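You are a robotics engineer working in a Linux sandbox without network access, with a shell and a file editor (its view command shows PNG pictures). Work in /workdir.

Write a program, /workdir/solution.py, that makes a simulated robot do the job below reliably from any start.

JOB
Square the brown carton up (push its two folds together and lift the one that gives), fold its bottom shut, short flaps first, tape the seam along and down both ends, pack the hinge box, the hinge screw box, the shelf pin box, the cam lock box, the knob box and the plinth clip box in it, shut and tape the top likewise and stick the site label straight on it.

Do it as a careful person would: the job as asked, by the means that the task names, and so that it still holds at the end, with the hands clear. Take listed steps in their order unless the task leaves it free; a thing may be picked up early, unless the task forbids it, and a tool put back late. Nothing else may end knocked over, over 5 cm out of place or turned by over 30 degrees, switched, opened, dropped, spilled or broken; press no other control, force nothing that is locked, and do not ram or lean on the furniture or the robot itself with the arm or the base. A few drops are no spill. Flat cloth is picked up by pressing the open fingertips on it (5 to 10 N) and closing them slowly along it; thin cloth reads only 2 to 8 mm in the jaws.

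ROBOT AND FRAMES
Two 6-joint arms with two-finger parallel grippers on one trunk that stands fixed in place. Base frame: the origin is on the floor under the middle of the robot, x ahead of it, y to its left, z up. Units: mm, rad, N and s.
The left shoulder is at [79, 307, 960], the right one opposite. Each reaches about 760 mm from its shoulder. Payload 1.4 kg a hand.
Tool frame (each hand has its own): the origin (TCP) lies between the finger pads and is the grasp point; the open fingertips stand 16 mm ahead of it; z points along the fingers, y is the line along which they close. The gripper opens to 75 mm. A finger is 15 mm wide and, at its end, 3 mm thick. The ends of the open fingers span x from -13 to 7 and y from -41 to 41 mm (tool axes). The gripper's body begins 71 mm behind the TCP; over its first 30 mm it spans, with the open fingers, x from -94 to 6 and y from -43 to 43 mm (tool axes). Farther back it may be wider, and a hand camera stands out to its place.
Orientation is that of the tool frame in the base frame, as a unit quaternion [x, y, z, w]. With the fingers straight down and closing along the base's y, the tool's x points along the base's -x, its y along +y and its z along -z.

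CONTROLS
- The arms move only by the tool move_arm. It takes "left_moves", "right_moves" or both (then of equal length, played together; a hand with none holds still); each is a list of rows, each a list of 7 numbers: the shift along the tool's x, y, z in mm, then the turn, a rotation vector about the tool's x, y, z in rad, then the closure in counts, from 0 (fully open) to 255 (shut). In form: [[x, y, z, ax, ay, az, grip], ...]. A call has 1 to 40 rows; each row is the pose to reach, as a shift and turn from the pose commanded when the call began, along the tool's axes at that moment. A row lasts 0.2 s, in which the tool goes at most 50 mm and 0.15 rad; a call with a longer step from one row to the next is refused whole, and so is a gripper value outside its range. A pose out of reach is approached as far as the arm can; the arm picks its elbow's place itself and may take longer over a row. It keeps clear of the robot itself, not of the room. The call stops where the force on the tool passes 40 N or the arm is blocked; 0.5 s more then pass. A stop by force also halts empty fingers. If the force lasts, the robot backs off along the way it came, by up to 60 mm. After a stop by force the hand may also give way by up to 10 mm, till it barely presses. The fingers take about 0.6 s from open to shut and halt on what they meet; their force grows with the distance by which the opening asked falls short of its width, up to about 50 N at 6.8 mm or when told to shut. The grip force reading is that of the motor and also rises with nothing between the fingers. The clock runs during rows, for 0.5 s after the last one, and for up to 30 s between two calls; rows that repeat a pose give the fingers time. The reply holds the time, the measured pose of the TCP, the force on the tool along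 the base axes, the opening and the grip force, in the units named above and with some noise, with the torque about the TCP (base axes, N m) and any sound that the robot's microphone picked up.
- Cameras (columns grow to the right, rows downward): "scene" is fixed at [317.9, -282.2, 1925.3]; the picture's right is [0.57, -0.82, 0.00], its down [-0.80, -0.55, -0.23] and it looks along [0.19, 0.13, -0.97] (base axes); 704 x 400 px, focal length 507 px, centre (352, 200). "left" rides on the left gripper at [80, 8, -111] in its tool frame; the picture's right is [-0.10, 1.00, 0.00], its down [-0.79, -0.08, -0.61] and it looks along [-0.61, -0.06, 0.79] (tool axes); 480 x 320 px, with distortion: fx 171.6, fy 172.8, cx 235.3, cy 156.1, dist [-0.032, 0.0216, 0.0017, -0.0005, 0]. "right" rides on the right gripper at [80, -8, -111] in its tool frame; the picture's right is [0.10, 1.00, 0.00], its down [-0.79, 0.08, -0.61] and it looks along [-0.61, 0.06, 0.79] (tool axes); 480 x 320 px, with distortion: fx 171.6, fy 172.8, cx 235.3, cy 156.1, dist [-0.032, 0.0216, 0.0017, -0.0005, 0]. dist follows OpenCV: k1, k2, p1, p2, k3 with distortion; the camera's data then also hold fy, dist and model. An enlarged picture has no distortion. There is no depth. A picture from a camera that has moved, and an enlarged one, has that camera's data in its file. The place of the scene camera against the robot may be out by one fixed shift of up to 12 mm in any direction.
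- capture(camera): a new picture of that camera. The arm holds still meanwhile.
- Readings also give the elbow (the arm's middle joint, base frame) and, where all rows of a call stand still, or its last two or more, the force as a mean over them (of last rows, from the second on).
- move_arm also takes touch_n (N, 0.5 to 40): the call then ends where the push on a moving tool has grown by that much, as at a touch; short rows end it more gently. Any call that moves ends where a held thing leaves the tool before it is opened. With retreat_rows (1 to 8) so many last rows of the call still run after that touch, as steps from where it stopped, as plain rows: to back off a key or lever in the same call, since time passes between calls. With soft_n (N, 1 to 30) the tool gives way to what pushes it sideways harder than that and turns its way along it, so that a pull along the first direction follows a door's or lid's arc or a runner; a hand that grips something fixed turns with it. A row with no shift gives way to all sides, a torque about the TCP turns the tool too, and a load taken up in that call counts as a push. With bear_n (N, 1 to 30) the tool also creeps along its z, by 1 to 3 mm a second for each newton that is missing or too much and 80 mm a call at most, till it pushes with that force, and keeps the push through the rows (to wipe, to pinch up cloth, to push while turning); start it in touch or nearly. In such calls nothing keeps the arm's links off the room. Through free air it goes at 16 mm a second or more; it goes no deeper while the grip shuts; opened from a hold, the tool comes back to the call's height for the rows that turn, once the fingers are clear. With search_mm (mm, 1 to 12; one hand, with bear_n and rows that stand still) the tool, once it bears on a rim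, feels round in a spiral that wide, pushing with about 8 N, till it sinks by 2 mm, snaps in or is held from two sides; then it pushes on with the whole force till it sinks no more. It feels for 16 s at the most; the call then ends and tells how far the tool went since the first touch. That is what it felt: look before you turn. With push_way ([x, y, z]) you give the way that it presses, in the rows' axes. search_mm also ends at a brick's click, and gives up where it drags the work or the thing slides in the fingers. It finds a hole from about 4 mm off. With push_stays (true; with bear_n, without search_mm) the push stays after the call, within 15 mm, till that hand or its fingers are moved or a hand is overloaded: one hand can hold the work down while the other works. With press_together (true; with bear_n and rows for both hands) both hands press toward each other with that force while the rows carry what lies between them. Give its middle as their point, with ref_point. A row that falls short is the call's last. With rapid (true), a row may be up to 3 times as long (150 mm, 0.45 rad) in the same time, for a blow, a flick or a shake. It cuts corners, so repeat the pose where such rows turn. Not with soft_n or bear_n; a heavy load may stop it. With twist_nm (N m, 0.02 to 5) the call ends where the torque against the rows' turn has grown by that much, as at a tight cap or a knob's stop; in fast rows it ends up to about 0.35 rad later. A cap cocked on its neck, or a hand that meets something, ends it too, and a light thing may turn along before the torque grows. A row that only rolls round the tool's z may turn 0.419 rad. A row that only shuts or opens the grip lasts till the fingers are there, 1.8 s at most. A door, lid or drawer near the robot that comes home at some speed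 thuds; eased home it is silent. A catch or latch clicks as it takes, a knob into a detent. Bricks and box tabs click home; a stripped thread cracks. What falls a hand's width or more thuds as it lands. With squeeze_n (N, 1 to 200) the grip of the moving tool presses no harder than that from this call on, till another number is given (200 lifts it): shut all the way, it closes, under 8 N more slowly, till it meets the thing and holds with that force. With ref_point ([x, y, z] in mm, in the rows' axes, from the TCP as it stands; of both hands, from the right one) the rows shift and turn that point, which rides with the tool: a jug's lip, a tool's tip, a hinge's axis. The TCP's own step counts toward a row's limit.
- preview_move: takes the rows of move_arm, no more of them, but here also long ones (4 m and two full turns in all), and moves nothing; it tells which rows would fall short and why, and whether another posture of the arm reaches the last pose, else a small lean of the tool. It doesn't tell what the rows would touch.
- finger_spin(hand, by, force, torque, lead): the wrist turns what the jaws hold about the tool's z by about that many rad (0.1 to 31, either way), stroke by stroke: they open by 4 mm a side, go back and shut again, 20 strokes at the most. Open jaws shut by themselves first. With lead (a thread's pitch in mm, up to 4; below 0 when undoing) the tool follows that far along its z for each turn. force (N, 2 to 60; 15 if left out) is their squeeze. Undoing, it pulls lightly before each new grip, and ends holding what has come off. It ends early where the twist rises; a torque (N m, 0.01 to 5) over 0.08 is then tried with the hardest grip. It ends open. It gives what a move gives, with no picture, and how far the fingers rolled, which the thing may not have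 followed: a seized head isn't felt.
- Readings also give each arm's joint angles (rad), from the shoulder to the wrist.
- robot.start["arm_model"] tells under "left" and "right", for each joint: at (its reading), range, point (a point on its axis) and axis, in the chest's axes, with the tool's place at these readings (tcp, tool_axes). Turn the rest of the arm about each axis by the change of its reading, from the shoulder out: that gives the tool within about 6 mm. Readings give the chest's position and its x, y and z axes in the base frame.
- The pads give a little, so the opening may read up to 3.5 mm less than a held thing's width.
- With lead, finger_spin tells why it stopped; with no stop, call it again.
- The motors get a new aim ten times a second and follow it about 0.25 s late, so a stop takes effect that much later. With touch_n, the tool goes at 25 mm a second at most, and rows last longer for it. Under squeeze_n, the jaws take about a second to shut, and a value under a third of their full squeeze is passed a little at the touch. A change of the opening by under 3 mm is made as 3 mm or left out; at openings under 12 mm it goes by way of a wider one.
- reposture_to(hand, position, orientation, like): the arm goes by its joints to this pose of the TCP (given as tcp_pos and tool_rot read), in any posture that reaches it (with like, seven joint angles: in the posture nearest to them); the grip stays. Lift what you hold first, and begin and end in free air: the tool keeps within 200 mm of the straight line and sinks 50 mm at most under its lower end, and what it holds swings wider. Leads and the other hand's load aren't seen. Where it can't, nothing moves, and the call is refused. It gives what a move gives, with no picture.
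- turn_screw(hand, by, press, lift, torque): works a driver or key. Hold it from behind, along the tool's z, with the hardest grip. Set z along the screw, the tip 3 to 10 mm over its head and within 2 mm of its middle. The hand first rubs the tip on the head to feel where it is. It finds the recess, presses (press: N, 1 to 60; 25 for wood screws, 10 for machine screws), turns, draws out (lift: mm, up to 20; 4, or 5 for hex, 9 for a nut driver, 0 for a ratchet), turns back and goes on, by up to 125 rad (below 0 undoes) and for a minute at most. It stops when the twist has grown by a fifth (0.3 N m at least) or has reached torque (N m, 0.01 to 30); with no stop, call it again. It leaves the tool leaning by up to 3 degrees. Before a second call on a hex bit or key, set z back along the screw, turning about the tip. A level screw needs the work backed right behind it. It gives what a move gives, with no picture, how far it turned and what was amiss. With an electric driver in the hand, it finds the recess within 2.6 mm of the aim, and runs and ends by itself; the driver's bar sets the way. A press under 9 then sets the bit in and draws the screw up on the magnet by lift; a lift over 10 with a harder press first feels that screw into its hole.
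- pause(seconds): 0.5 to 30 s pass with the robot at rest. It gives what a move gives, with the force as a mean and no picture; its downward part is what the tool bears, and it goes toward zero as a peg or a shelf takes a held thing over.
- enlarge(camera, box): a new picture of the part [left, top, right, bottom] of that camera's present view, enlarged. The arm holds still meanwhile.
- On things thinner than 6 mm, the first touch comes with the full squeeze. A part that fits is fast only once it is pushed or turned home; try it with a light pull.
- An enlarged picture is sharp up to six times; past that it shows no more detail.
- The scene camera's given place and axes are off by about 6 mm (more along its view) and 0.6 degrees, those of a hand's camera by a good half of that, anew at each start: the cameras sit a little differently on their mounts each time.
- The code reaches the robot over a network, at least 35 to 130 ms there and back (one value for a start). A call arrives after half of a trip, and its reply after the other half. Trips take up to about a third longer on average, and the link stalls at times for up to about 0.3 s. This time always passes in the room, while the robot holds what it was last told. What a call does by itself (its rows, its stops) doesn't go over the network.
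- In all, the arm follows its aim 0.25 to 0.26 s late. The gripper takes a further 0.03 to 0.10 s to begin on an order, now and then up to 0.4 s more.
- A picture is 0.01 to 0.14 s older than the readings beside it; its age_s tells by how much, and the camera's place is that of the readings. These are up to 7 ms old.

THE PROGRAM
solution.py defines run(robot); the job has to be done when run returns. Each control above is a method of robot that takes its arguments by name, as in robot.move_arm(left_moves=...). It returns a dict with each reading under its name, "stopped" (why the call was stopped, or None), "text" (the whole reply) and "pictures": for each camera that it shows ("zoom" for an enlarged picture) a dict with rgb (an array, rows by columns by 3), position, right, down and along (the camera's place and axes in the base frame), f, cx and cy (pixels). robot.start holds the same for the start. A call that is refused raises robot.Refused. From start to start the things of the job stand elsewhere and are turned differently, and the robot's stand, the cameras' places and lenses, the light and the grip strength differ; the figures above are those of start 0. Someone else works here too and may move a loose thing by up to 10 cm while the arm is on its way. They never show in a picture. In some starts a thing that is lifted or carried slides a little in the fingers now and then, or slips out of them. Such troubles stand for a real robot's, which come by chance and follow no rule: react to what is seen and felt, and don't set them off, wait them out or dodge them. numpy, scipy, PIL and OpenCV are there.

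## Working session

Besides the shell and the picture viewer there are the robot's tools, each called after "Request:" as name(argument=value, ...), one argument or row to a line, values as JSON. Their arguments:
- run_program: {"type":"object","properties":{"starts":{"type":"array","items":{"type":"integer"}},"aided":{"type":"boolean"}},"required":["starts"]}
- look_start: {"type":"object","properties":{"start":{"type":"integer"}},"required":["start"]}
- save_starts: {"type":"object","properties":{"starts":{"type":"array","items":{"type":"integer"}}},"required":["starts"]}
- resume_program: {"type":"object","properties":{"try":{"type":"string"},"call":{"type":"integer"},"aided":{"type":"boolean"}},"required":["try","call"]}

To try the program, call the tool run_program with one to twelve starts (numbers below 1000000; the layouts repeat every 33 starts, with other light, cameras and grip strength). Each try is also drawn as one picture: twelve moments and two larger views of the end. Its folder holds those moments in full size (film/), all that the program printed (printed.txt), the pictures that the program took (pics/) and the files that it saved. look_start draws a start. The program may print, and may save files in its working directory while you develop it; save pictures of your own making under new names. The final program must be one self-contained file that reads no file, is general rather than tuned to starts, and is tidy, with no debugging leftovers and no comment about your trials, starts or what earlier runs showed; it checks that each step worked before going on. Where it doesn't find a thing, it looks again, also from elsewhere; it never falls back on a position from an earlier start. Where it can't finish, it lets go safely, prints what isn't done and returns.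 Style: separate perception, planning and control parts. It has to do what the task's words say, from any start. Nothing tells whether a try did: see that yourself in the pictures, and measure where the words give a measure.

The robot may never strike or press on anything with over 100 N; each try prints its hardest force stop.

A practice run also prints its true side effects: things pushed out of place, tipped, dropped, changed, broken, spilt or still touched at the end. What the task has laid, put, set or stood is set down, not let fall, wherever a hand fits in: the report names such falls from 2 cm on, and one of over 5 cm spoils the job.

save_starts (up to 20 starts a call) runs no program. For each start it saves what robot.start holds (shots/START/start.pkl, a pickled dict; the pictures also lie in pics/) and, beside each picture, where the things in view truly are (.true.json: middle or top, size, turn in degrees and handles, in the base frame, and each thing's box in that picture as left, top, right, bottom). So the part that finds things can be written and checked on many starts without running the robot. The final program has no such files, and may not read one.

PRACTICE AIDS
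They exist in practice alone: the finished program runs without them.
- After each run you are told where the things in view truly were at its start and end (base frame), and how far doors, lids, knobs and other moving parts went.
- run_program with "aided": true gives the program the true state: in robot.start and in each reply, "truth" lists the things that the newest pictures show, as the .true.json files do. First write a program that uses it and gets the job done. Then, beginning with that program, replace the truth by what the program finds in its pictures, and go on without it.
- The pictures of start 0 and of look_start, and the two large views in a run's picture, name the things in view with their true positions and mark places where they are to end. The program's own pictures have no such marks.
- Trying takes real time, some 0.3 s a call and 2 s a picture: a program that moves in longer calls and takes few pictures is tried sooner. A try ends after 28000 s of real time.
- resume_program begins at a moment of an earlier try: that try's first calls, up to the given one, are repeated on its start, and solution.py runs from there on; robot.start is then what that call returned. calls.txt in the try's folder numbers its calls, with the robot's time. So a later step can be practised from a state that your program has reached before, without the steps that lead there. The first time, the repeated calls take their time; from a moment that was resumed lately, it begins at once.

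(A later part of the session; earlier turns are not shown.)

Request:
run_program(
  starts=[24,25,26,27,28,29,30,31],
  aided=false,
)

```text
start 24: the program ran to its end; ended at 937 s after 581 calls; force stops 0; side effects: none; picture: runs/099_start24/film.png
truly, at the start (base frame, mm): brown carton middle [456.0, -119.0, 742.0], turned -112.0 degrees; hinge box middle [296.0, 201.0, 758.0], turned -3.0 degrees; brown carton inside top [415.0, -102.0, 828.0], turned -112.0 degrees; hinge screw box middle [258.0, 329.0, 756.0], turned 64.0 degrees; shelf pin box middle [297.0, 63.0, 754.0], turned -98.0 degrees; cam lock box middle [496.0, 270.0, 757.0], turned 22.0 degrees; knob box middle [465.0, 128.0, 759.0], turned 158.0 degrees; plinth clip box middle [387.0, 294.0, 757.0], turned 118.0 degrees; site label middle [567.0, 130.0, 815.0], turned -108.0 degrees; brown carton front bottom flap middle [369.0, -84.0, 742.0], turned to 0.0 degrees (shut 90.0, open 0.0); brown carton left bottom flap middle [386.0, -53.0, 749.0], turned to 0.0 degrees (shut 90.0, open 0.0); brown carton back bottom flap middle [305.0, -241.0, 752.0], turned to 0.0 degrees (shut 90.0, open 0.0); brown carton left wall middle [469.0, -87.0, 749.0], turned to 2.0 degrees (shut 90.0, open 0.0); label feeder middle [592.0, 122.0, 777.0], turned -108.0 degrees; brown carton back wall middle [391.0, -276.0, 752.0], turned to 178.0 degrees (shut 90.0, open 0.0); brown carton left top flap middle [552.0, -121.0, 749.0], turned to 0.0 degrees (shut 90.0, open 0.0)
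truly, at the end (base frame, mm): brown carton middle [534.0, -281.0, 792.0], turned -68.0 degrees; hinge box middle [450.0, -388.0, 765.0], turned -159.0 degrees; brown carton inside top [453.0, -313.0, 748.0], turned -68.0 degrees; hinge screw box middle [516.0, -374.0, 763.0], turned 21.0 degrees; shelf pin box middle [423.0, -317.0, 759.0], turned 22.0 degrees; cam lock box middle [479.0, -299.0, 762.0], turned 23.0 degrees; knob box middle [429.0, -325.0, 799.0], turned -161.0 degrees; plinth clip box middle [482.0, -312.0, 796.0], turned 23.0 degrees; site label middle [416.0, -329.0, 845.0], turned -158.0 degrees; brown carton back wall middle [372.0, -344.0, 792.0], turned to 89.6 degrees (shut 90.0, open 0.0); brown carton back top flap middle [412.0, -328.0, 843.0], turned to 90.2 degrees (shut 90.0, open 0.0)
truly, parts that move: brown carton front bottom flap turns from 90 (shut) to 0 (open) degrees: 0 at the start, -1.5 to 90.3 on the way, 90 at the end; brown carton left bottom flap turns from 90 (shut) to 0 (open) degrees: 0 at the start, 0 to 152 on the way, 89.7 at the end; brown carton back bottom flap turns from 90 (shut) to 0 (open) degrees: 0 at the start, -3.9 to 90.3 on the way, 90 at the end; brown carton left wall turns from 90 (shut) to 0 (open) degrees: 2 at the start, 2 to 135 on the way, 90.4 at the end; brown carton back wall turns from 90 (shut) to 0 (open) degrees: 178 at the start, 45 to 178 on the way, 89.6 at the end; brown carton left top flap turns from 90 (shut) to 0 (open) degrees: 0 at the start, -1.5 to 149.1 on the way, 89.9 at the end; brown carton front top flap turns from 90 (shut) to 0 (open) degrees: 0 at the start, -1.9 to 90.3 on the way, 90.2 at the end; brown carton back top flap turns from 90 (shut) to 0 (open) degrees: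 0 at the start, -0.4 to 90.3 on the way, 90.2 at the end
The carton is packed, taped and labelled.

start 25: the program ran to its end; ended at 279 s after 94 calls; force stops 0; side effects: none; picture: runs/099_start25/film.png
truly, at the start (base frame, mm): brown carton middle [494.0, -270.0, 742.0], turned -64.0 degrees; hinge box middle [511.0, 164.0, 758.0], turned -2.0 degrees; brown carton inside top [454.0, -289.0, 828.0], turned -64.0 degrees; hinge screw box middle [430.0, 43.0, 756.0], turned -86.0 degrees; shelf pin box middle [421.0, -82.0, 754.0], turned -172.0 degrees; cam lock box middle [696.0, 132.0, 757.0], turned -70.0 degrees; knob box middle [533.0, 63.0, 759.0], turned -69.0 degrees; plinth clip box middle [562.0, -29.0, 757.0], turned -83.0 degrees; site label middle [677.0, -7.0, 815.0], turned -117.0 degrees; brown carton left bottom flap middle [398.0, -278.0, 749.0], turned to 0.0 degrees (shut 90.0, open 0.0); brown carton front bottom flap middle [410.0, -311.0, 742.0], turned to 0.0 degrees (shut 90.0, open 0.0); brown carton left wall middle [479.0, -238.0, 749.0], turned to 2.0 degrees (shut 90.0, open 0.0); brown carton left top flap middle [560.0, -199.0, 749.0], turned to 0.0 degrees (shut 90.0, open 0.0); brown carton back bottom flap middle [485.0, -464.0, 752.0], turned to 0.0 degrees (shut 90.0, open 0.0); brown carton front top flap middle [579.0, -229.0, 742.0], turned to 0.0 degrees (shut 90.0, open 0.0); brown carton back wall middle [569.0, -422.0, 752.0], turned to 178.0 degrees (shut 90.0, open 0.0)
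truly, at the end (base frame, mm): brown carton middle [494.0, -270.0, 742.0], turned -64.0 degrees; hinge box middle [511.0, 164.0, 758.0], turned -2.0 degrees; brown carton inside top [454.0, -289.0, 828.0], turned -64.0 degrees; hinge screw box middle [430.0, 43.0, 756.0], turned -86.0 degrees; shelf pin box middle [421.0, -82.0, 754.0], turned -172.0 degrees; cam lock box middle [696.0, 132.0, 757.0], turned -70.0 degrees; knob box middle [533.0, 63.0, 759.0], turned -69.0 degrees; plinth clip box middle [562.0, -29.0, 757.0], turned -83.0 degrees; site label middle [677.0, -7.0, 815.0], turned -117.0 degrees
truly, parts that move: brown carton left bottom flap turns from 90 (shut) to 0 (open) degrees: 0 at the start, 0 to 0 on the way, 0 at the end; brown carton front bottom flap turns from 90 (shut) to 0 (open) degrees: 0 at the start, 0 to 0 on the way, 0 at the end; brown carton left wall turns from 90 (shut) to 0 (open) degrees: 2 at the start, 2 to 2 on the way, 2 at the end; brown carton left top flap turns from 90 (shut) to 0 (open) degrees: 0 at the start, 0 to 0 on the way, 0 at the end; brown carton back bottom flap turns from 90 (shut) to 0 (open) degrees: 0 at the start, 0 to 0 on the way, 0 at the end; brown carton front top flap turns from 90 (shut) to 0 (open) degrees: 0 at the start, 0 to 0 on the way, 0 at the end; brown carton back wall turns from 90 (shut) to 0 (open) degrees: 178 at the start, 178 to 178 on the way, 178 at the end; brown carton back top flap turns from 90 (shut) to 0 (open) degrees: 0 at the start, 0 to 0 on the way, 0 at the end
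Trying again, since the hands have no room to work on the tape gun.
Trying again, since the hands have no room to work on the tape gun.
Trying again, since the hands have no room to work on the tape gun.
Trying again, since the hands have no room to work on the tape gun.
Trying again, since the hands have no room to work on the tape gun.
Trying again, since the hands have no room to work on the tape gun.
Stopped, since the hands have no room to work on the tape gun. Not done: square the carton up, stand the carton up, lay the tape gun ready, fold the bottom, tape the bottom, turn the carton over, pack the boxes, fold the top, tape the top, stick the label on, smooth the label down, put the tape gun back, take the hands away.

start 26: the program ran to its end; ended at 1062 s after 696 calls; force stops 0; side effects: none; picture: runs/099_start26/film.png
truly, at the start (base frame, mm): brown carton middle [488.0, -120.0, 742.0], turned -87.0 degrees; hinge box middle [365.0, 301.0, 758.0], turned 24.0 degrees; brown carton inside top [443.0, -123.0, 828.0], turned -87.0 degrees; hinge screw box middle [362.0, 57.0, 756.0], turned -61.0 degrees; shelf pin box middle [480.0, 316.0, 754.0], turned 172.0 degrees; cam lock box middle [469.0, 68.0, 757.0], turned -58.0 degrees; knob box middle [388.0, 168.0, 759.0], turned -79.0 degrees; plinth clip box middle [632.0, 281.0, 757.0], turned -151.0 degrees; site label middle [644.0, 118.0, 815.0], turned -85.0 degrees; brown carton left bottom flap middle [396.0, -90.0, 749.0], turned to 0.0 degrees (shut 90.0, open 0.0); brown carton front bottom flap middle [394.0, -126.0, 742.0], turned to 0.0 degrees (shut 90.0, open 0.0); brown carton left wall middle [486.0, -85.0, 749.0], turned to 2.0 degrees (shut 90.0,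 open 0.0); brown carton back bottom flap middle [403.0, -295.0, 752.0], turned to 0.0 degrees (shut 90.0, open 0.0); brown carton back wall middle [497.0, -290.0, 752.0], turned to 178.0 degrees (shut 90.0, open 0.0); brown carton left top flap middle [576.0, -80.0, 749.0], turned to 0.0 degrees (shut 90.0, open 0.0); brown carton front top flap middle [581.0, -115.0, 742.0], turned to 0.0 degrees (shut 90.0, open 0.0)
truly, at the end (base frame, mm): brown carton middle [543.0, -257.0, 792.0], turned -69.0 degrees; hinge box middle [456.0, -360.0, 765.0], turned 21.0 degrees; brown carton inside top [462.0, -287.0, 748.0], turned -69.0 degrees; hinge screw box middle [520.0, -345.0, 763.0], turned -159.0 degrees; cam lock box middle [489.0, -275.0, 762.0], turned -158.0 degrees; knob box middle [437.0, -301.0, 799.0], turned -160.0 degrees; site label middle [424.0, -299.0, 845.0], turned -160.0 degrees
truly, parts that move: brown carton left bottom flap turns from 90 (shut) to 0 (open) degrees: 0 at the start, 0 to 158 on the way, 89.7 at the end; brown carton front bottom flap turns from 90 (shut) to 0 (open) degrees: 0 at the start, -2.2 to 90.3 on the way, 90 at the end; brown carton left wall turns from 90 (shut) to 0 (open) degrees: 2 at the start, 2 to 135 on the way, 90.5 at the end; brown carton back bottom flap turns from 90 (shut) to 0 (open) degrees: 0 at the start, -3.7 to 90.3 on the way, 90 at the end; brown carton back wall turns from 90 (shut) to 0 (open) degrees: 178 at the start, 45 to 178 on the way, 89.5 at the end; brown carton left top flap turns from 90 (shut) to 0 (open) degrees: 0 at the start, -1.5 to 153 on the way, 89.9 at the end; brown carton front top flap turns from 90 (shut) to 0 (open) degrees: 0 at the start, -2.8 to 90.3 on the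 way, 90.2 at the end; brown carton back top flap turns from 90 (shut) to 0 (open) degrees: 0 at the start, -0.6 to 90.3 on the way, 90.2 at the end
Trying again, since the fingers did not close on the cam lock box as they should.
Trying again, since stopped in row 6 (right hand): the held thing left the tool; the commanded pose is now the measured one.
Trying again, since the tape did not stick.
The carton is packed, taped and labelled.

start 27: the program ran to its end; ended at 940 s after 574 calls; force stops 0; side effects: none; picture: runs/099_start27/film.png
truly, at the start (base frame, mm): hinge box middle [363.0, 156.0, 758.0], turned 136.0 degrees; brown carton inside top [439.0, -245.0, 828.0], turned -92.0 degrees; hinge screw box middle [365.0, 52.0, 756.0], turned 8.0 degrees; shelf pin box middle [486.0, 68.0, 754.0], turned 34.0 degrees; cam lock box middle [478.0, 202.0, 757.0], turned -32.0 degrees; knob box middle [535.0, -37.0, 759.0], turned -118.0 degrees; plinth clip box middle [409.0, -49.0, 757.0], turned 133.0 degrees; site label middle [668.0, 18.0, 815.0], turned -112.0 degrees; brown carton left bottom flap middle [395.0, -208.0, 749.0], turned to 0.0 degrees (shut 90.0, open 0.0); brown carton front bottom flap middle [390.0, -243.0, 742.0], turned to 0.0 degrees (shut 90.0, open 0.0); brown carton left wall middle [485.0, -211.0, 749.0], turned to 2.0 degrees (shut 90.0, open 0.0); brown carton back bottom flap middle [383.0, -412.0, 752.0], turned to 0.0 degrees (shut 90.0, open 0.0); brown carton back wall middle [477.0, -416.0, 752.0], turned to 178.0 degrees (shut 90.0, open 0.0); brown carton left top flap middle [575.0, -215.0, 749.0], turned to 0.0 degrees (shut 90.0, open 0.0); brown carton front top flap middle [577.0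, -250.0, 742.0], turned to 0.0 degrees (shut 90.0, open 0.0); brown carton back top flap middle [570.0, -420.0, 752.0], turned to 0.0 degrees (shut 90.0, open 0.0)
truly, at the end (base frame, mm): hinge box middle [469.0, -390.0, 765.0], turned 20.0 degrees; brown carton inside top [471.0, -318.0, 748.0], turned -68.0 degrees; hinge screw box middle [533.0, -375.0, 763.0], turned -159.0 degrees; shelf pin box middle [444.0, -323.0, 757.0], turned 22.0 degrees; cam lock box middle [498.0, -305.0, 762.0], turned -156.0 degrees; knob box middle [447.0, -329.0, 797.0], turned -161.0 degrees; plinth clip box middle [503.0, -324.0, 797.0], turned 24.0 degrees; site label middle [434.0, -330.0, 845.0], turned -158.0 degrees; brown carton back wall middle [390.0, -349.0, 792.0], turned to 89.5 degrees (shut 90.0, open 0.0)
truly, parts that move: brown carton left bottom flap turns from 90 (shut) to 0 (open) degrees: 0 at the start, 0 to 153.6 on the way, 89.7 at the end; brown carton front bottom flap turns from 90 (shut) to 0 (open) degrees: 0 at the start, -1.5 to 90.3 on the way, 90 at the end; brown carton left wall turns from 90 (shut) to 0 (open) degrees: 2 at the start, 2 to 135 on the way, 90.5 at the end; brown carton back bottom flap turns from 90 (shut) to 0 (open) degrees: 0 at the start, -5.1 to 90.3 on the way, 90 at the end; brown carton back wall turns from 90 (shut) to 0 (open) degrees: 178 at the start, 45 to 178 on the way, 89.5 at the end; brown carton left top flap turns from 90 (shut) to 0 (open) degrees: 0 at the start, -1.5 to 155.4 on the way, 89.9 at the end; brown carton front top flap turns from 90 (shut) to 0 (open) degrees: 0 at the start, -1.8 to 90.3 on the way, 90.2 at the end; brown carton back top flap turns from 90 (shut) to 0 (open) degrees: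 0 at the start, -1.4 to 90.3 on the way, 90.2 at the end
The carton is packed, taped and labelled.

start 28: the program ran to its end; ended at 783 s after 500 calls; force stops 0; side effects: none; picture: runs/099_start28/film.png
truly, at the start (base frame, mm): brown carton middle [395.0, -220.0, 742.0], turned -90.0 degrees; hinge box middle [290.0, 158.0, 758.0], turned -22.0 degrees; brown carton inside top [350.0, -220.0, 828.0], turned -90.0 degrees; hinge screw box middle [227.0, 48.0, 756.0], turned -4.0 degrees; shelf pin box middle [282.0, -38.0, 754.0], turned -89.0 degrees; cam lock box middle [382.0, 217.0, 757.0], turned 86.0 degrees; knob box middle [392.0, 41.0, 759.0], turned -92.0 degrees; plinth clip box middle [371.0, -59.0, 757.0], turned 106.0 degrees; site label middle [515.0, 25.0, 815.0], turned -90.0 degrees; brown carton left bottom flap middle [305.0, -185.0, 749.0], turned to 0.0 degrees (shut 90.0, open 0.0); brown carton front bottom flap middle [301.0, -220.0, 742.0], turned to 0.0 degrees (shut 90.0, open 0.0); label feeder middle [541.0, 25.0, 777.0], turned -90.0 degrees; brown carton left wall middle [395.0, -185.0, 749.0], turned to 2.0 degrees (shut 90.0, open 0.0); brown carton back bottom flap middle [301.0, -390.0, 752.0], turned to 0.0 degrees (shut 90.0, open 0.0); brown carton back wall middle [395.0, -390.0, 752.0], turned to 178.0 degrees (shut 90.0, open 0.0); brown carton left top flap middle [485.0, -185.0, 749.0], turned to 0.0 degrees (shut 90.0, open 0.0)
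truly, at the end (base frame, mm): brown carton middle [558.0, -297.0, 792.0], turned -66.0 degrees; hinge box middle [479.0, -412.0, 765.0], turned -157.0 degrees; brown carton inside top [479.0, -332.0, 748.0], turned -66.0 degrees; hinge screw box middle [214.0, 50.0, 756.0], turned -4.0 degrees; shelf pin box middle [544.0, -398.0, 761.0], turned -155.0 degrees; cam lock box middle [431.0, -344.0, 763.0], turned 19.0 degrees; knob box middle [509.0, -323.0, 765.0], turned -156.0 degrees; plinth clip box middle [459.0, -355.0, 799.0], turned 24.0 degrees; site label middle [515.0, 25.0, 815.0], turned -90.0 degrees; brown carton back top flap middle [402.0, -372.0, 886.0], turned to -0.0 degrees (shut 90.0, open 0.0); red tape gun middle [380.0, -623.0, 769.0], turned 36.0 degrees; brown carton back wall middle [402.0, -372.0, 792.0], turned to 92.1 degrees (shut 90.0, open 0.0)
truly, parts that move: brown carton left bottom flap turns from 90 (shut) to 0 (open) degrees: 0 at the start, 0 to 163.8 on the way, 89.9 at the end; brown carton front bottom flap turns from 90 (shut) to 0 (open) degrees: 0 at the start, -1.6 to 90.3 on the way, 90.2 at the end; brown carton left wall turns from 90 (shut) to 0 (open) degrees: 2 at the start, 2 to 135 on the way, 87.9 at the end; brown carton back bottom flap turns from 90 (shut) to 0 (open) degrees: 0 at the start, -4.4 to 90.3 on the way, 90.2 at the end; brown carton back wall turns from 90 (shut) to 0 (open) degrees: 178 at the start, 45 to 178 on the way, 92.1 at the end; brown carton left top flap turns from 90 (shut) to 0 (open) degrees: 0 at the start, -7.8 to 0 on the way, -1.4 at the end; brown carton front top flap turns from 90 (shut) to 0 (open) degrees: 0 at the start, -9.6 to 1.7 on the way, -0.5 at the end;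 brown carton back top flap turns from 90 (shut) to 0 (open) degrees: 0 at the start, -0.9 to 1.6 on the way, -0 at the end
Trying again, since stopped in row 8 (left hand): the held thing left the tool; the commanded pose is now the measured one.
Trying again, since stopped in row 4 (right hand): the held thing left the tool; the commanded pose is now the measured one.
Trying again, since stopped in row 8 (left hand): the held thing left the tool; the commanded pose is now the measured one.
Trying again, since the hands have no room to work on the hinge screw box.
Trying again, since the hands have no room to work on the hinge screw box.
Trying again, since the hands have no room to work on the hinge screw box.
Trying again, since the hands have no room to work on the hinge screw box.
Stopped, since the hands have no room to work on the hinge screw box. Not done: pack the boxes, fold the top, tape the top, stick the label on, smooth the label down, put the tape gun back, take the hands away.

start 29: the program ran to its end; ended at 962 s after 573 calls; force stops 0; side effects: none; picture: runs/099_start29/film.png
truly, at the start (base frame, mm): brown carton middle [378.0, -272.0, 742.0], turned -59.0 degrees; hinge box middle [264.0, 32.0, 758.0], turned 173.0 degrees; brown carton inside top [340.0, -295.0, 828.0], turned -59.0 degrees; hinge screw box middle [269.0, 162.0, 756.0], turned 112.0 degrees; shelf pin box middle [407.0, 1.0, 754.0], turned -12.0 degrees; cam lock box middle [378.0, 155.0, 757.0], turned -76.0 degrees; knob box middle [301.0, -55.0, 759.0], turned -80.0 degrees; plinth clip box middle [494.0, 138.0, 757.0], turned 133.0 degrees; site label middle [561.0, 8.0, 815.0], turned -104.0 degrees; brown carton left wall middle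 [360.0, -242.0, 749.0], turned to 2.0 degrees (shut 90.0, open 0.0); brown carton left bottom flap middle [283.0, -288.0, 749.0], turned to 0.0 degrees (shut 90.0, open 0.0); brown carton front bottom flap middle [298.0, -320.0, 742.0], turned to 0.0 degrees (shut 90.0, open 0.0); brown carton left top flap middle [437.0, -196.0, 749.0], turned to 0.0 degrees (shut 90.0, open 0.0); brown carton front top flap middle [459.0, -224.0, 742.0], turned to 0.0 degrees (shut 90.0, open 0.0); brown carton back wall middle [465.0, -418.0, 752.0], turned to 178.0 degrees (shut 90.0, open 0.0); brown carton back bottom flap middle [385.0, -466.0, 752.0], turned to 0.0 degrees (shut 90.0, open 0.0)
truly, at the end (base frame, mm): brown carton middle [557.0, -304.0, 792.0], turned -67.0 degrees; hinge box middle [477.0, -415.0, 765.0], turned 23.0 degrees; hinge screw box middle [542.0, -397.0, 763.0], turned -158.0 degrees; shelf pin box middle [449.0, -345.0, 757.0], turned -157.0 degrees; cam lock box middle [505.0, -327.0, 762.0], turned -156.0 degrees; knob box middle [453.0, -356.0, 798.0], turned -160.0 degrees; plinth clip box middle [509.0, -344.0, 797.0], turned 24.0 degrees; site label middle [440.0, -353.0, 845.0], turned -158.0 degrees; brown carton back wall middle [398.0, -373.0, 792.0], turned to 90.1 degrees (shut 90.0, open 0.0)
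truly, parts that move: brown carton left wall turns from 90 (shut) to 0 (open) degrees: 2 at the start, 2 to 135 on the way, 89.9 at the end; brown carton left bottom flap turns from 90 (shut) to 0 (open) degrees: 0 at the start, 0 to 165.3 on the way, 89.7 at the end; brown carton front bottom flap turns from 90 (shut) to 0 (open) degrees: 0 at the start, -2.3 to 90.3 on the way, 90 at the end; brown carton left top flap turns from 90 (shut) to 0 (open) degrees: 0 at the start, -1.5 to 163.3 on the way, 89.9 at the end; brown carton front top flap turns from 90 (shut) to 0 (open) degrees: 0 at the start, -1.6 to 90.3 on the way, 90.2 at the end; brown carton back wall turns from 90 (shut) to 0 (open) degrees: 178 at the start, 45 to 178 on the way, 90.1 at the end; brown carton back bottom flap turns from 90 (shut) to 0 (open) degrees: 0 at the start, -4.5 to 90.3 on the way, 90 at the end; brown carton back top flap turns from 90 (shut) to 0 (open) degrees: 0 at the start, -1.2 to 90.3 on the way, 90.2 at the end
The carton is packed, taped and labelled.

start 30: the program ran to its end; ended at 1015 s after 618 calls; force stops 0; side effects: none; picture: runs/099_start30/film.png
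truly, at the start (base frame, mm): hinge box middle [413.0, 225.0, 758.0], turned -53.0 degrees; brown carton inside top [500.0, -170.0, 828.0], turned -90.0 degrees; hinge screw box middle [561.0, 246.0, 756.0], turned 119.0 degrees; shelf pin box middle [435.0, -5.0, 754.0], turned -90.0 degrees; cam lock box middle [510.0, 14.0, 757.0], turned 176.0 degrees; knob box middle [542.0, 91.0, 759.0], turned -92.0 degrees; plinth clip box middle [665.0, 191.0, 757.0], turned -155.0 degrees; site label middle [665.0, 75.0, 815.0], turned -90.0 degrees; brown carton left bottom flap middle [455.0, -135.0, 749.0], turned to 0.0 degrees (shut 90.0, open 0.0); brown carton front bottom flap middle [451.0, -170.0, 742.0], turned to 0.0 degrees (shut 90.0, open 0.0); brown carton back bottom flap middle [451.0, -340.0, 752.0], turned to 0.0 degrees (shut 90.0, open 0.0); brown carton left wall middle [545.0, -135.0, 749.0], turned to 2.0 degrees (shut 90.0, open 0.0); brown carton right bottom flap middle [455.0, -375.0, 745.0], turned to -0.0 degrees (shut 90.0, open 0.0); brown carton back wall middle [545.0, -340.0, 752.0], turned to 178.0 degrees (shut 90.0, open 0.0); brown carton left top flap middle [635.0, -135.0, 749.0], turned to 0.0 degrees (shut 90.0, open 0.0); brown carton right wall middle [545.0, -375.0, 745.0], turned to 2.0 degrees (shut 90.0, open 0.0)
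truly, at the end (base frame, mm): hinge box middle [488.0, -376.0, 765.0], turned -159.0 degrees; shelf pin box middle [461.0, -309.0, 759.0], turned -156.0 degrees; cam lock box middle [519.0, -292.0, 762.0], turned 24.0 degrees; knob box middle [467.0, -320.0, 799.0], turned -159.0 degrees; site label middle [452.0, -324.0, 845.0], turned -158.0 degrees
truly, parts that move: brown carton left bottom flap turns from 90 (shut) to 0 (open) degrees: 0 at the start, 0 to 164.3 on the way, 89.7 at the end; brown carton front bottom flap turns from 90 (shut) to 0 (open) degrees: 0 at the start, -1.9 to 90.3 on the way, 90 at the end; brown carton back bottom flap turns from 90 (shut) to 0 (open) degrees: 0 at the start, -2.5 to 90.3 on the way, 90 at the end; brown carton left wall turns from 90 (shut) to 0 (open) degrees: 2 at the start, 2 to 135 on the way, 89.4 at the end; brown carton right bottom flap turns from 90 (shut) to 0 (open) degrees: -0 at the start, -0 to 167.3 on the way, 89.7 at the end; brown carton back wall turns from 90 (shut) to 0 (open) degrees: 178 at the start, 45 to 178 on the way, 90.6 at the end; brown carton left top flap turns from 90 (shut) to 0 (open) degrees: 0 at the start, -1.5 to 162.6 on the way, 89.9 at the end; brown carton right wall turns from 90 (shut) to 0 (open) degrees: 2 at the start, 2 to 135 on the way, 89.4 at the end
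Trying again, since the cam lock box is not where it was.
The carton is packed, taped and labelled.

start 31: the program ran to its end; ended at 989 s after 646 calls; force stops 0; side effects: none; picture: runs/099_start31/film.png
truly, at the start (base frame, mm): brown carton middle [495.0, -244.0, 742.0], turned -95.0 degrees; hinge box middle [494.0, 154.0, 758.0], turned -151.0 degrees; brown carton inside top [450.0, -240.0, 828.0], turned -95.0 degrees; hinge screw box middle [497.0, 56.0, 756.0], turned -88.0 degrees; shelf pin box middle [403.0, -65.0, 754.0], turned -91.0 degrees; cam lock box middle [659.0, 136.0, 757.0], turned 16.0 degrees; knob box middle [403.0, 187.0, 759.0], turned -171.0 degrees; plinth clip box middle [553.0, -60.0, 757.0], turned 39.0 degrees; site label middle [721.0, -49.0, 815.0], turned -81.0 degrees; brown carton left bottom flap middle [408.0, -201.0, 749.0], turned to 0.0 degrees (shut 90.0, open 0.0); brown carton front bottom flap middle [401.0, -236.0, 742.0], turned to 0.0 degrees (shut 90.0, open 0.0); brown carton left wall middle [498.0, -209.0, 749.0], turned to 2.0 degrees (shut 90.0, open 0.0); brown carton back bottom flap middle [386.0, -405.0, 752.0], turned to 0.0 degrees (shut 90.0, open 0.0); brown carton right bottom flap middle [387.0, -440.0, 745.0], turned to -0.0 degrees (shut 90.0, open 0.0); brown carton back wall middle [479.0, -413.0, 752.0], turned to 178.0 degrees (shut 90.0, open 0.0); brown carton left top flap middle [587.0, -217.0, 749.0], turned to 0.0 degrees (shut 90.0, open 0.0)
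truly, at the end (base frame, mm): brown carton middle [579.0, -278.0, 792.0], turned -66.0 degrees; hinge box middle [500.0, -389.0, 765.0], turned -158.0 degrees; hinge screw box middle [564.0, -370.0, 763.0], turned -157.0 degrees; shelf pin box middle [471.0, -321.0, 757.0], turned -156.0 degrees; knob box middle [475.0, -330.0, 797.0], turned -158.0 degrees; plinth clip box middle [530.0, -319.0, 797.0], turned 25.0 degrees; site label middle [459.0, -333.0, 845.0], turned -156.0 degrees
truly, parts that move: brown carton left bottom flap turns from 90 (shut) to 0 (open) degrees: 0 at the start, 0 to 163.4 on the way, 89.7 at the end; brown carton front bottom flap turns from 90 (shut) to 0 (open) degrees: 0 at the start, -1.9 to 90.3 on the way, 90 at the end; brown carton left wall turns from 90 (shut) to 0 (open) degrees: 2 at the start, 2 to 135 on the way, 89.5 at the end; brown carton back bottom flap turns from 90 (shut) to 0 (open) degrees: 0 at the start, -3.7 to 90.3 on the way, 90 at the end; brown carton right bottom flap turns from 90 (shut) to 0 (open) degrees: -0 at the start, -0 to 166.9 on the way, 89.7 at the end; brown carton back wall turns from 90 (shut) to 0 (open) degrees: 178 at the start, 45 to 178 on the way, 90.5 at the end; brown carton left top flap turns from 90 (shut) to 0 (open) degrees: 0 at the start, -1.4 to 164.4 on the way, 89.9 at the end; brown carton front top flap turns from 90 (shut) to 0 (open) degrees: 0 at the start, -9 to 90.3 on the way, 90.2 at the end
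Trying again, since the tape gun is not where it was.
Trying again, since the tape gun is not where it was.
Trying again, since the tape gun is not where it was.
Trying again, since the fingers missed the flap.
Trying again, since stopped in row 6 (left hand): the held thing left the tool; the commanded pose is now the measured one.
The carton is packed, taped and labelled.
```

View /workdir/runs/099_start25/film.png

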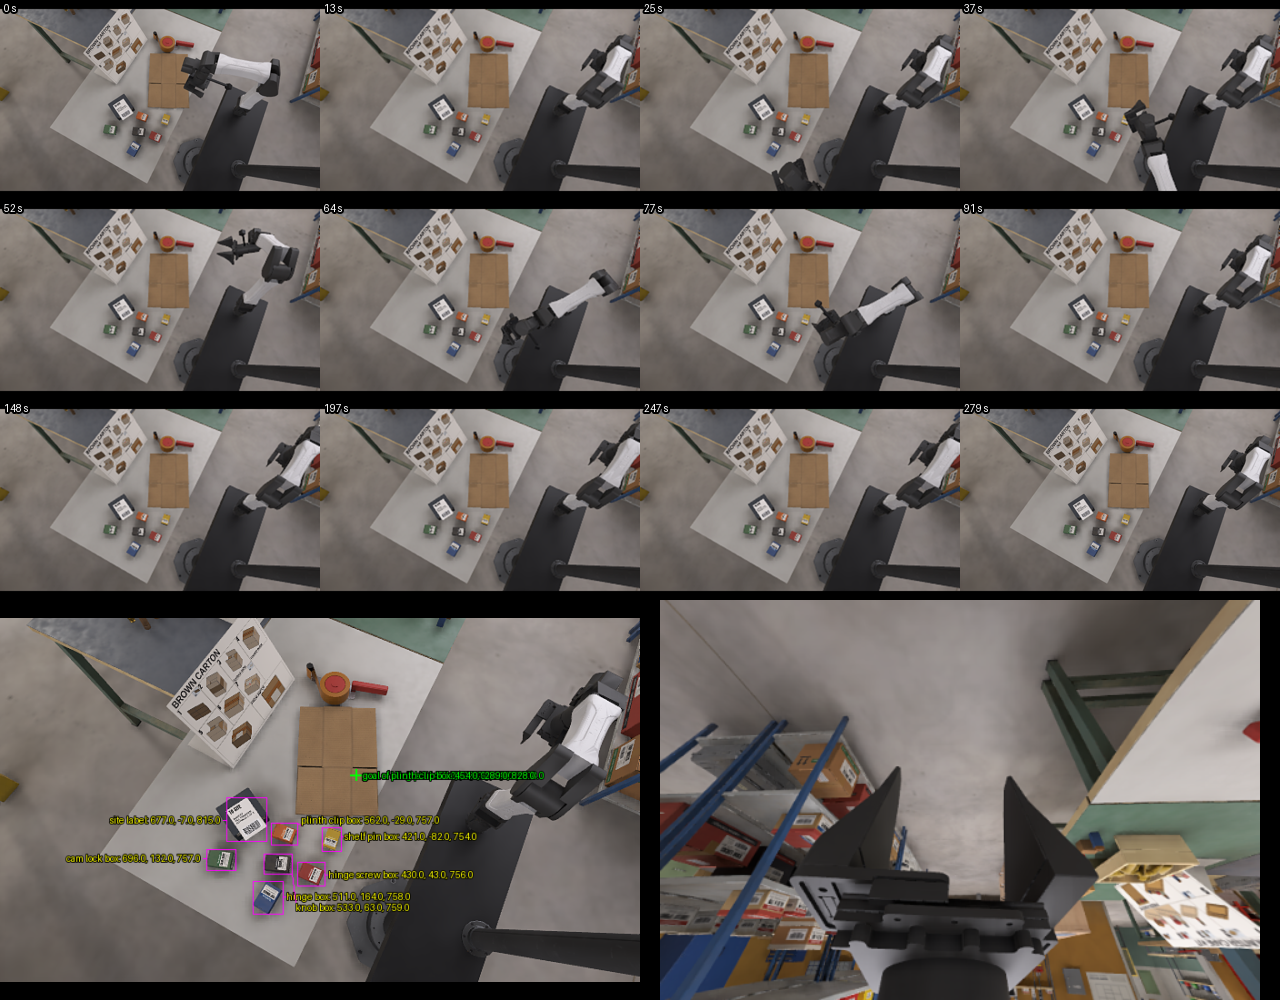

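View /workdir/runs/099_start28/film.png

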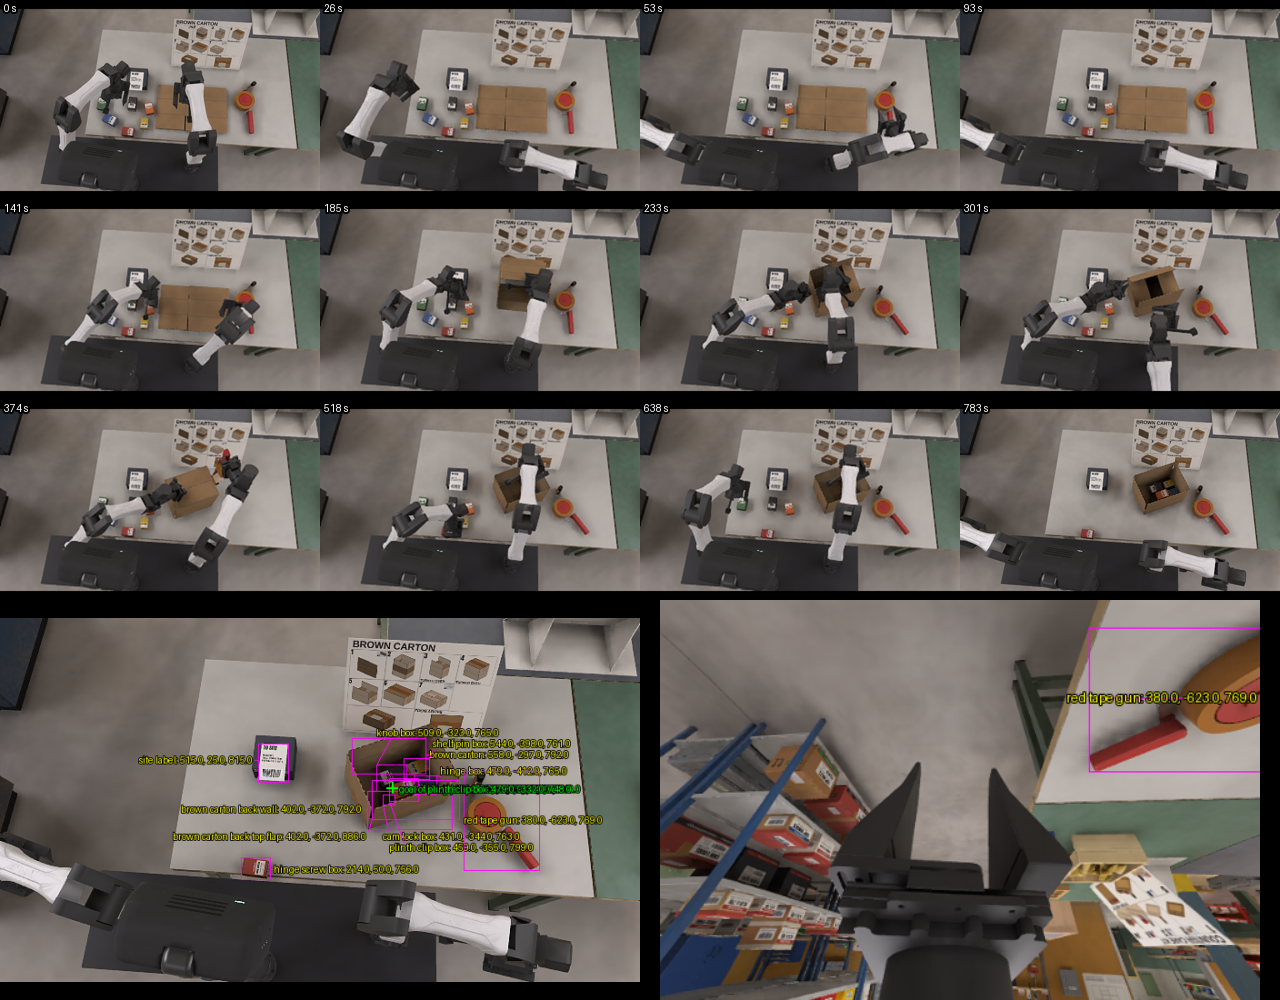

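```bash
cd /workdir/dev; cat h_planner.py
```

```text
# ======================================================================================
# Planning: where to do what
# ======================================================================================

class Planner:
    """Suits the manoeuvres to the world and picks the places for them."""

    GOOD = 0.45

    def __init__(self, arms, world):
        self.arms, self.world, self.rated = arms, world, {}

    def suit(self, manoeuvre, *touched, balls=None):
        return manoeuvre.suited(self.arms, Obstacles(self.world.blocks(*touched), balls))

    def supposing(self, **things):
        """A planner for the world as it would be with these things changed."""
        planner = copy.copy(self)
        planner.world = copy.copy(self.world)
        vars(planner.world).update(things)
        return planner

    def room_round(self, balls, *touched):
        """The least distance of some balls from what stands on the table."""
        return Obstacles(self.world.blocks(*touched)[1:]).gaps(balls).min()

    def places(self, xs, ys, yaws):
        return [Pose.flat(x, y, self.world.height, yaw) for x, y, yaw in itertools.product(xs, ys, yaws)]

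    def squaring(self, *gone):
        """The anchor and the fork that open the carton where it lies, and the ease of it all."""
        carton = self.world.carton
        base = carton.base()

        @functools.cache
        def after_shift(shift):
            swept = np.vstack([carton.opened(spread * DEG, shift).balls() for spread in (75, 145)])
            room = self.room_round(swept, carton, *gone) / 12
            square = carton.opened(math.pi / 2, shift)
            strayed = square.supposed(place=square.place.moved((-10, -30, 0)))
            return room if room < 0 else min(room, self.standing_up(square).ease, self.standing_up(strayed).ease + 0.3)

        @functools.cache
        def suited(kind, shift, along):
            return self.suit(kind(base, shift=shift, along=along, spread=carton.spread / DEG), carton, *gone)

        def ease_of(option):
            found = min(after_shift(option[0]), ((base @ (option[1], 125, 0))[0] - self.world.edge - 15) / 10)
            for kind in (Anchor, Fork):
                found = found - 1 if found < 0 else min(found, suited(kind, *option).ease)
            return found

        options = itertools.product((0, 25, 50, 75, 100), (0, -18, 18, -32, 32))
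        best, found = choose(options, ease_of, lambda option: option[0] / 500 + abs(option[1]) / 300)
        return suited(Anchor, *best), suited(Fork, *best), found

    def making_room(self, good_enough):
        """Where the gun and then the flat carton have to go for the squaring; None for each that may stay."""
        carton, gun = self.world.carton, self.world.gun
        if self.squaring()[2] > good_enough:
            return None, None

        def ease_of(place):
            moved = carton.supposed(place=place)
            if place is carton.place:
                return min(self.GOOD, self.squaring(gun)[2]) / self.GOOD
            found = min(self.room_round(moved.balls(), carton, gun) / 10, (place.p[0] - self.world.edge - 95) / 10)
            found = found if found < 0 else min(found, *(slide.ease for slide in self.sliding(place, gun)))
            found = found if found < 0 else min(found, self.supposing(carton=moved).squaring(gun)[2])
            return min(self.GOOD, found) / self.GOOD

        x, y, _ = carton.place.p
        places = self.places(x + vec(0, -35, 35, -70, 70, 100), y + vec(0, -25, -50, 25, 50),
                             {carton.place.yaw, np.clip(carton.place.yaw, -3 * DEG, 8 * DEG)})
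        place, _ = choose([carton.place, *places], ease_of,
                          lambda place: 0.1 * (place is not carton.place) + carton.place.gap(place)[0] / 500)
        later = self.supposing(carton=carton.supposed(place=place))
        blocked = later.squaring()[2] < 0.8 * min(self.GOOD, later.squaring(gun)[2])
        blocked |= place is not carton.place and Obstacles(gun.blocks()).gaps(later.world.carton.balls()).min() < 8
        return self.gun_aside(later) if blocked else None, None if place is carton.place else place

    def sliding(self, goal, *gone):
        carton = self.world.carton
        return [self.suit(Slide(carton.place, goal=goal, side=side), carton, *gone) for side in SIDES]

    def carrying_gun(self, goal):
        """The manoeuvre that lays the gun down at a goal; its ease takes in the room that the gun has there."""
        gun = self.world.gun
        balls = gun.load(goal).balls
        room = min(self.room_round(balls, gun) / 15, (balls[:, 0].min() - self.world.edge + 25) / 20)
        if room < 0:
            return GunCarry(gun.place, ease=room - 1)
        if gun.place not in self.rated:
            self.rated[gun.place] = self.suit(GunCarry(gun.place), gun).ease
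        kind = GunCarry if self.rated[gun.place] > 0.05 or abs(gun.place.yaw) < 40 * DEG else GunTurn
        carry = self.suit(kind(gun.place, goal=goal), gun)
        return carry.varied(ease=min(room, carry.ease))

    def gun_aside(self, later):
        gun = self.world.gun

        def ease_of(place):
            moved = gun.supposed(place=place)
            found = min(self.carrying_gun(place).ease, later.room_round(gun.load(place).balls, gun) / 15)
            found = found if found < 0 else min(found, later.supposing(gun=moved).squaring()[2])
            return min(self.GOOD, found) / self.GOOD

        x, y, _ = gun.place.p
        places = self.places(x + vec(0, -50, 40, -100), y - vec(30, 60, 90, 120), vec(15, 0, -15) * DEG)
        return choose(places, ease_of, lambda place: np.dot(gun.place.gap(place), (1 / 500, 0.2)))[0]

    def holding_gun(self, place):
        return self.suit(GunHold(place), self.world.gun)

    def taping(self, grasp):
        return self.suit(Stroke(self.world.carton.top(), grasp=grasp), self.world.carton)

    def steadying(self, stroke, *touched):
        return self.suit(Steady(stroke.frame), *touched, balls=stroke.balls(self.arms["right"]) + (0, 0, 0, 10))

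    def gun_parking(self):
        """Where to lay the gun so that it can be taken for taping and is out of the carton's way.

        If it can't be brought there in one go, a place on the way; None if it is as well off where it is.
        """
        world = self.world
        at_work = [world.carton.standing(self.work_place(shut, world.gun), shut) for shut in (False, True)]
        carton = Obstacles([block for each in (world.carton, *at_work) for block in each.blocks()])

        def ease_of(place, manoeuvres=(self.holding_gun, self.carrying_gun)):
            found = min(1, (carton.gaps(world.gun.load(place).balls).min() - 30) / 30)
            for manoeuvre in manoeuvres:
                found = found - 1 if found < 0 else min(found, manoeuvre(place).ease)
            return found

        def off_course(place):
            return math.dist(place.p[:2], (410, -550)) / 400

        yaws = vec(35, 45, 55, 65) * DEG
        best, found = choose(self.places(range(380, 501, 30), range(-505, -641, -15), yaws), ease_of, off_course)
        if found < 0:
            yaws = world.gun.place.yaw + vec(0, -25, 25, -50, 50) * DEG
            best, found = choose(self.places((400, 440, 480), (-560, -600, -640), yaws),
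                                 lambda place: ease_of(place, [self.carrying_gun]), off_course)
        return best if found > max(0, ease_of(world.gun.place, [self.holding_gun]) + 0.2) else None

    def gun_return(self):
        """Where to put the gun back: as it was found, or as near to that as the hand has room for."""
        home = self.world.gun.home
        places = self.places(*home.p[:2, None] + vec(0, -13, 13, -25, 25), home.yaw + vec(0, 11, -11, -21) * DEG)
        return choose(places, lambda place: min(1, self.carrying_gun(place).ease / self.GOOD),
                      lambda place: np.dot(home.gap(place), (0.01, 1)))[0]

    def handling(self, place, shut):
        """How easily the arms do their most awkward work on a carton that stands at this place."""
        key, world = (*place.p, place.yaw, shut), self.world
        if key not in self.rated:
            carton, movable = Carton().standing(place, shut), (world.carton, world.gun, *world.boxes)
            stroke = Stroke(carton.top(), grasp=GunHold(None, pitch=105).grasp())
            grasp = BoxGrasp(None, box=world.boxes[0], pitch=84, lean=0, twist=0).grasp()
            awkward = [NearFlap(carton.crease(Carton.NEAR), start=0), FarFlap(carton.crease(Carton.FAR), start=0),
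                       RightFlap(carton.crease(Carton.RIGHT)), stroke,
                       *[Stow(place, slot=Pose.flat(30, 0, 7, -math.pi / 2), grasp=grasp)] * shut]
            found = min(self.suit(manoeuvre, *movable).ease for manoeuvre in awkward)
            self.rated[key] = found if found < 0 else min(found, self.steadying(stroke, *movable).ease)
        return self.rated[key]

    def work_place(self, shut, *gone):
        """Where to stand the carton: well within reach and clear of everything, in the end also of the gun's home."""
        world = self.world
        standing = world.carton.standing(Pose(), shut).balls()
        obstacles = Obstacles(world.blocks(world.carton, *gone)[1:])
        gun_at_home = Obstacles(world.gun.supposed(place=world.gun.home).blocks())

        def ease_of(place):
            balls = placed(place, standing)
            found = min(obstacles.gaps(balls).min() / 30, gun_at_home.gaps(balls).min() / 20 if shut else 1,
                        (place.p[0] - world.edge - 90) / 20)
            return found - 2 if found < 0.2 else min(found, self.handling(place, shut))

        places = self.places(range(425, 501, 15), range(-330, -224, 15), vec(21, 24, 27) * DEG)
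        best = Pose.flat(455, -285, world.height, 24 * DEG)
        return choose(places, ease_of, lambda place: np.dot(best.gap(place), (1 / 200, 1)))[0]

    def standing_up(self, carton):
        edge = carton.place.stepped((carton.depth(), -85 * math.cos(carton.spread), 0))
        length = carton.depth() + Carton.HALF_HEIGHT + Carton.FLAP
        landing = EX * (Carton.HALF_WIDTH - (15 if carton.other_end_shut else 0))
        goal = self.work_place(carton.other_end_shut).stepped(-landing)
        return self.suit(StandUp(edge, goal=goal, length=length, landing=landing), carton)

    def dragging(self):
        """The manoeuvre that takes the standing carton to its work place; None if it is near enough."""
        carton = self.world.carton
        goal = self.work_place(carton.other_end_shut)
        shift, angle = carton.place.gap(goal)
        if shift < 14 and angle < 2.5 * DEG:
            return None
        crease, goal = (each.crease(Carton.NEAR) for each in (carton, carton.supposed(place=goal)))
        left, _, near, _ = carton.flaps / DEG
        drags = [EndDrag(crease, goal=goal, angle=near)] * int(left > 70 and not carton.taped)
        drags += [Drag(crease, goal=goal)] * int(near < 15)
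        return max((self.suit(drag, carton) for drag in drags), key=lambda drag: drag.ease, default=None)

    def laying_down(self):
        """For both hands, the manoeuvre that lays the carton down with its open end toward the robot."""
        world, carton = self.world, self.world.carton
        foot = carton.place.stepped((Carton.HALF_WIDTH, 0, 0))

        @functools.cache
        def suited(goal, side):
            return self.suit(LayDown(foot, goal=goal, side=side), carton)

        def ease_of(goal):
            laid = carton.laid_down(goal)
            from_edge = laid.corners()[:, 0].min() - world.edge
            found = min(1, self.room_round(laid.balls(), carton) / 40, (from_edge - 5) / 20)
            for side in SIDES:
                found = found - 1 if found < 0 else min(found, suited(goal, side).ease)
            return found if found < 0 else min(found, self.standing_up(laid).ease)

        goals = self.places(range(290, 441, 25), range(-200, -291, -30), vec(5, 14) * DEG)
        best, _ = choose(goals, ease_of, lambda goal: math.dist(goal.p[:2], (365, -245)) / 400)
        return [suited(best, side) for side in SIDES]

    def taking_box(self, box, sides=("right",), **given):
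        def merit(grasp):
            return grasp.ease - (abs(grasp.pitch - 84) / 4 + abs(grasp.lean) + abs(grasp.twist)) / 100

        options = [self.suit(BoxGrasp(end, box=box, side=side, **given), box) for side in sides for end in box.ends()]
        return max(options, key=merit)

    def fetching(self, box, pitch):
        """The grasps that bring a box into the right hand at this pitch: that one alone, or by way of another place."""
        plain = dict(lean=0, twist=0)
        direct = self.taking_box(box, pitch=pitch, **plain)
        if direct.ease > self.GOOD:
            return [direct]
        first = self.taking_box(box, SIDES)

        def laying(goal):
            return self.suit(first.varied(frame=goal, **plain), box)

        def ease_of(goal):
            found = min(1, self.room_round(box.load(goal).balls, box) / 30, (goal.p[0] - self.world.edge - 45) / 15)
            found = found - 2 if found < 0 else min(found, laying(goal).ease)
            moved = box.supposed(place=goal)
            return found - 1 if found < 0 else min(found, self.taking_box(moved, pitch=pitch, **plain).ease)

        yaws = vec(0, -25, 25, -55, 55, -85, 85) * DEG
        goals = self.places(range(270, 541, 30), range(-90, 211, 30), yaws) + self.places(*box.place.p[:2, None], yaws)
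        goal, found = choose(goals, ease_of, lambda goal: math.dist(goal.p[:2], (380, 0)) / 500 + abs(goal.yaw) / 10)
        return [direct] if direct.ease > min(first.ease, found) else [first, laying(goal).varied(ease=found)]

    def sweeping(self, box):
        """The sweep that topples a box toward where there is most room for it."""
        def rated(side, course):
            sweep = self.suit(Sweep(Pose(box.place.p), side=side, course=course), box)
            ahead = balls_at([sweep.at(along, 20).pose @ TIP for along in (50, 90)], 0.0)
            x, y = ahead[-1, :2]
            room = min(self.room_round(ahead, box), x - self.world.edge, self.world.leftmost + 40 - y)
            return sweep.varied(ease=min(3 * sweep.ease, room / 100))

        return max(itertools.starmap(rated, itertools.product(SIDES, range(0, 360, 30))), key=lambda sweep: sweep.ease)

    def next_box(self):
        """The grasps for the first of the loose boxes that the hands have room to fetch."""
        pitch, plans = 55 if len(self.world.carton.contents) < 2 else 84, []
        for box in self.world.loose_boxes():
            plans.append(self.fetching(box, pitch))
            if min(grasp.ease for grasp in plans[-1]) > 0.2:
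                break
        return max(plans, key=lambda plan: min(grasp.ease for grasp in plan))

    def slot(self, box):
        """Where the next box goes in the carton: two rows from the right wall on, then on top of these.

        The left end stays empty, so that its flap can be bent far enough in.
        """
        contents = self.world.carton.contents
        row, side = contents[len(contents) % 2::2], 1 if len(contents) % 2 else -1
        if len(row) < 2:
            y, z = sum(each.length + 9 for each in row) + box.length / 2 - 111, 7
        else:
            y, z = -14, 6 + max(each.height for each in row)
        return Pose.flat(side * (box.width / 2 + 4.5), y, z, -math.pi / 2)

    def stowing(self, grasp):
        carton = self.world.carton
        return self.suit(Stow(carton.place, slot=self.slot(grasp.box), grasp=grasp.grasp()), carton)

    def labelling(self):
        """How to take the label, and how to lay it along the seam on the near half of the carton's top."""
        world = self.world
        close_work = self.supposing(carton=world.carton.supposed(place=world.carton.place.moved(-6 * EZ)))

        @functools.cache
        def suited(side, twist, roll, way):
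            place = world.carton.top() @ Pose.flat(-37, 0, 2 - Label.HEIGHT, way * DEG)
            hold = dict(side=side, twist=twist, roll=roll)
            grasp = self.suit(LabelGrasp(world.label.place, **hold), world.label)
            return grasp, close_work.suit(LabelLaying(place, **hold))

        options = [("left", 0, 90, -90), ("left", 0, -90, -90), ("left", -15, 90, -90), ("left", -30, 90, -90),
                   ("right", -45, 90, 90), ("right", -60, 90, 90), ("right", -30, 90, 90), ("right", 0, -90, -90)]
        best, _ = choose(options, lambda option: min(each.ease for each in suited(*option)),
                         lambda option: 0.04 * options.index(option))
        return suited(*best)

    def dabbing(self):
        label, carton = self.world.label, self.world.carton
        return self.suit(Dab(Pose.flat(*label.place.p[:2], carton.top().p[2] + 2, carton.place.yaw)), carton)
```

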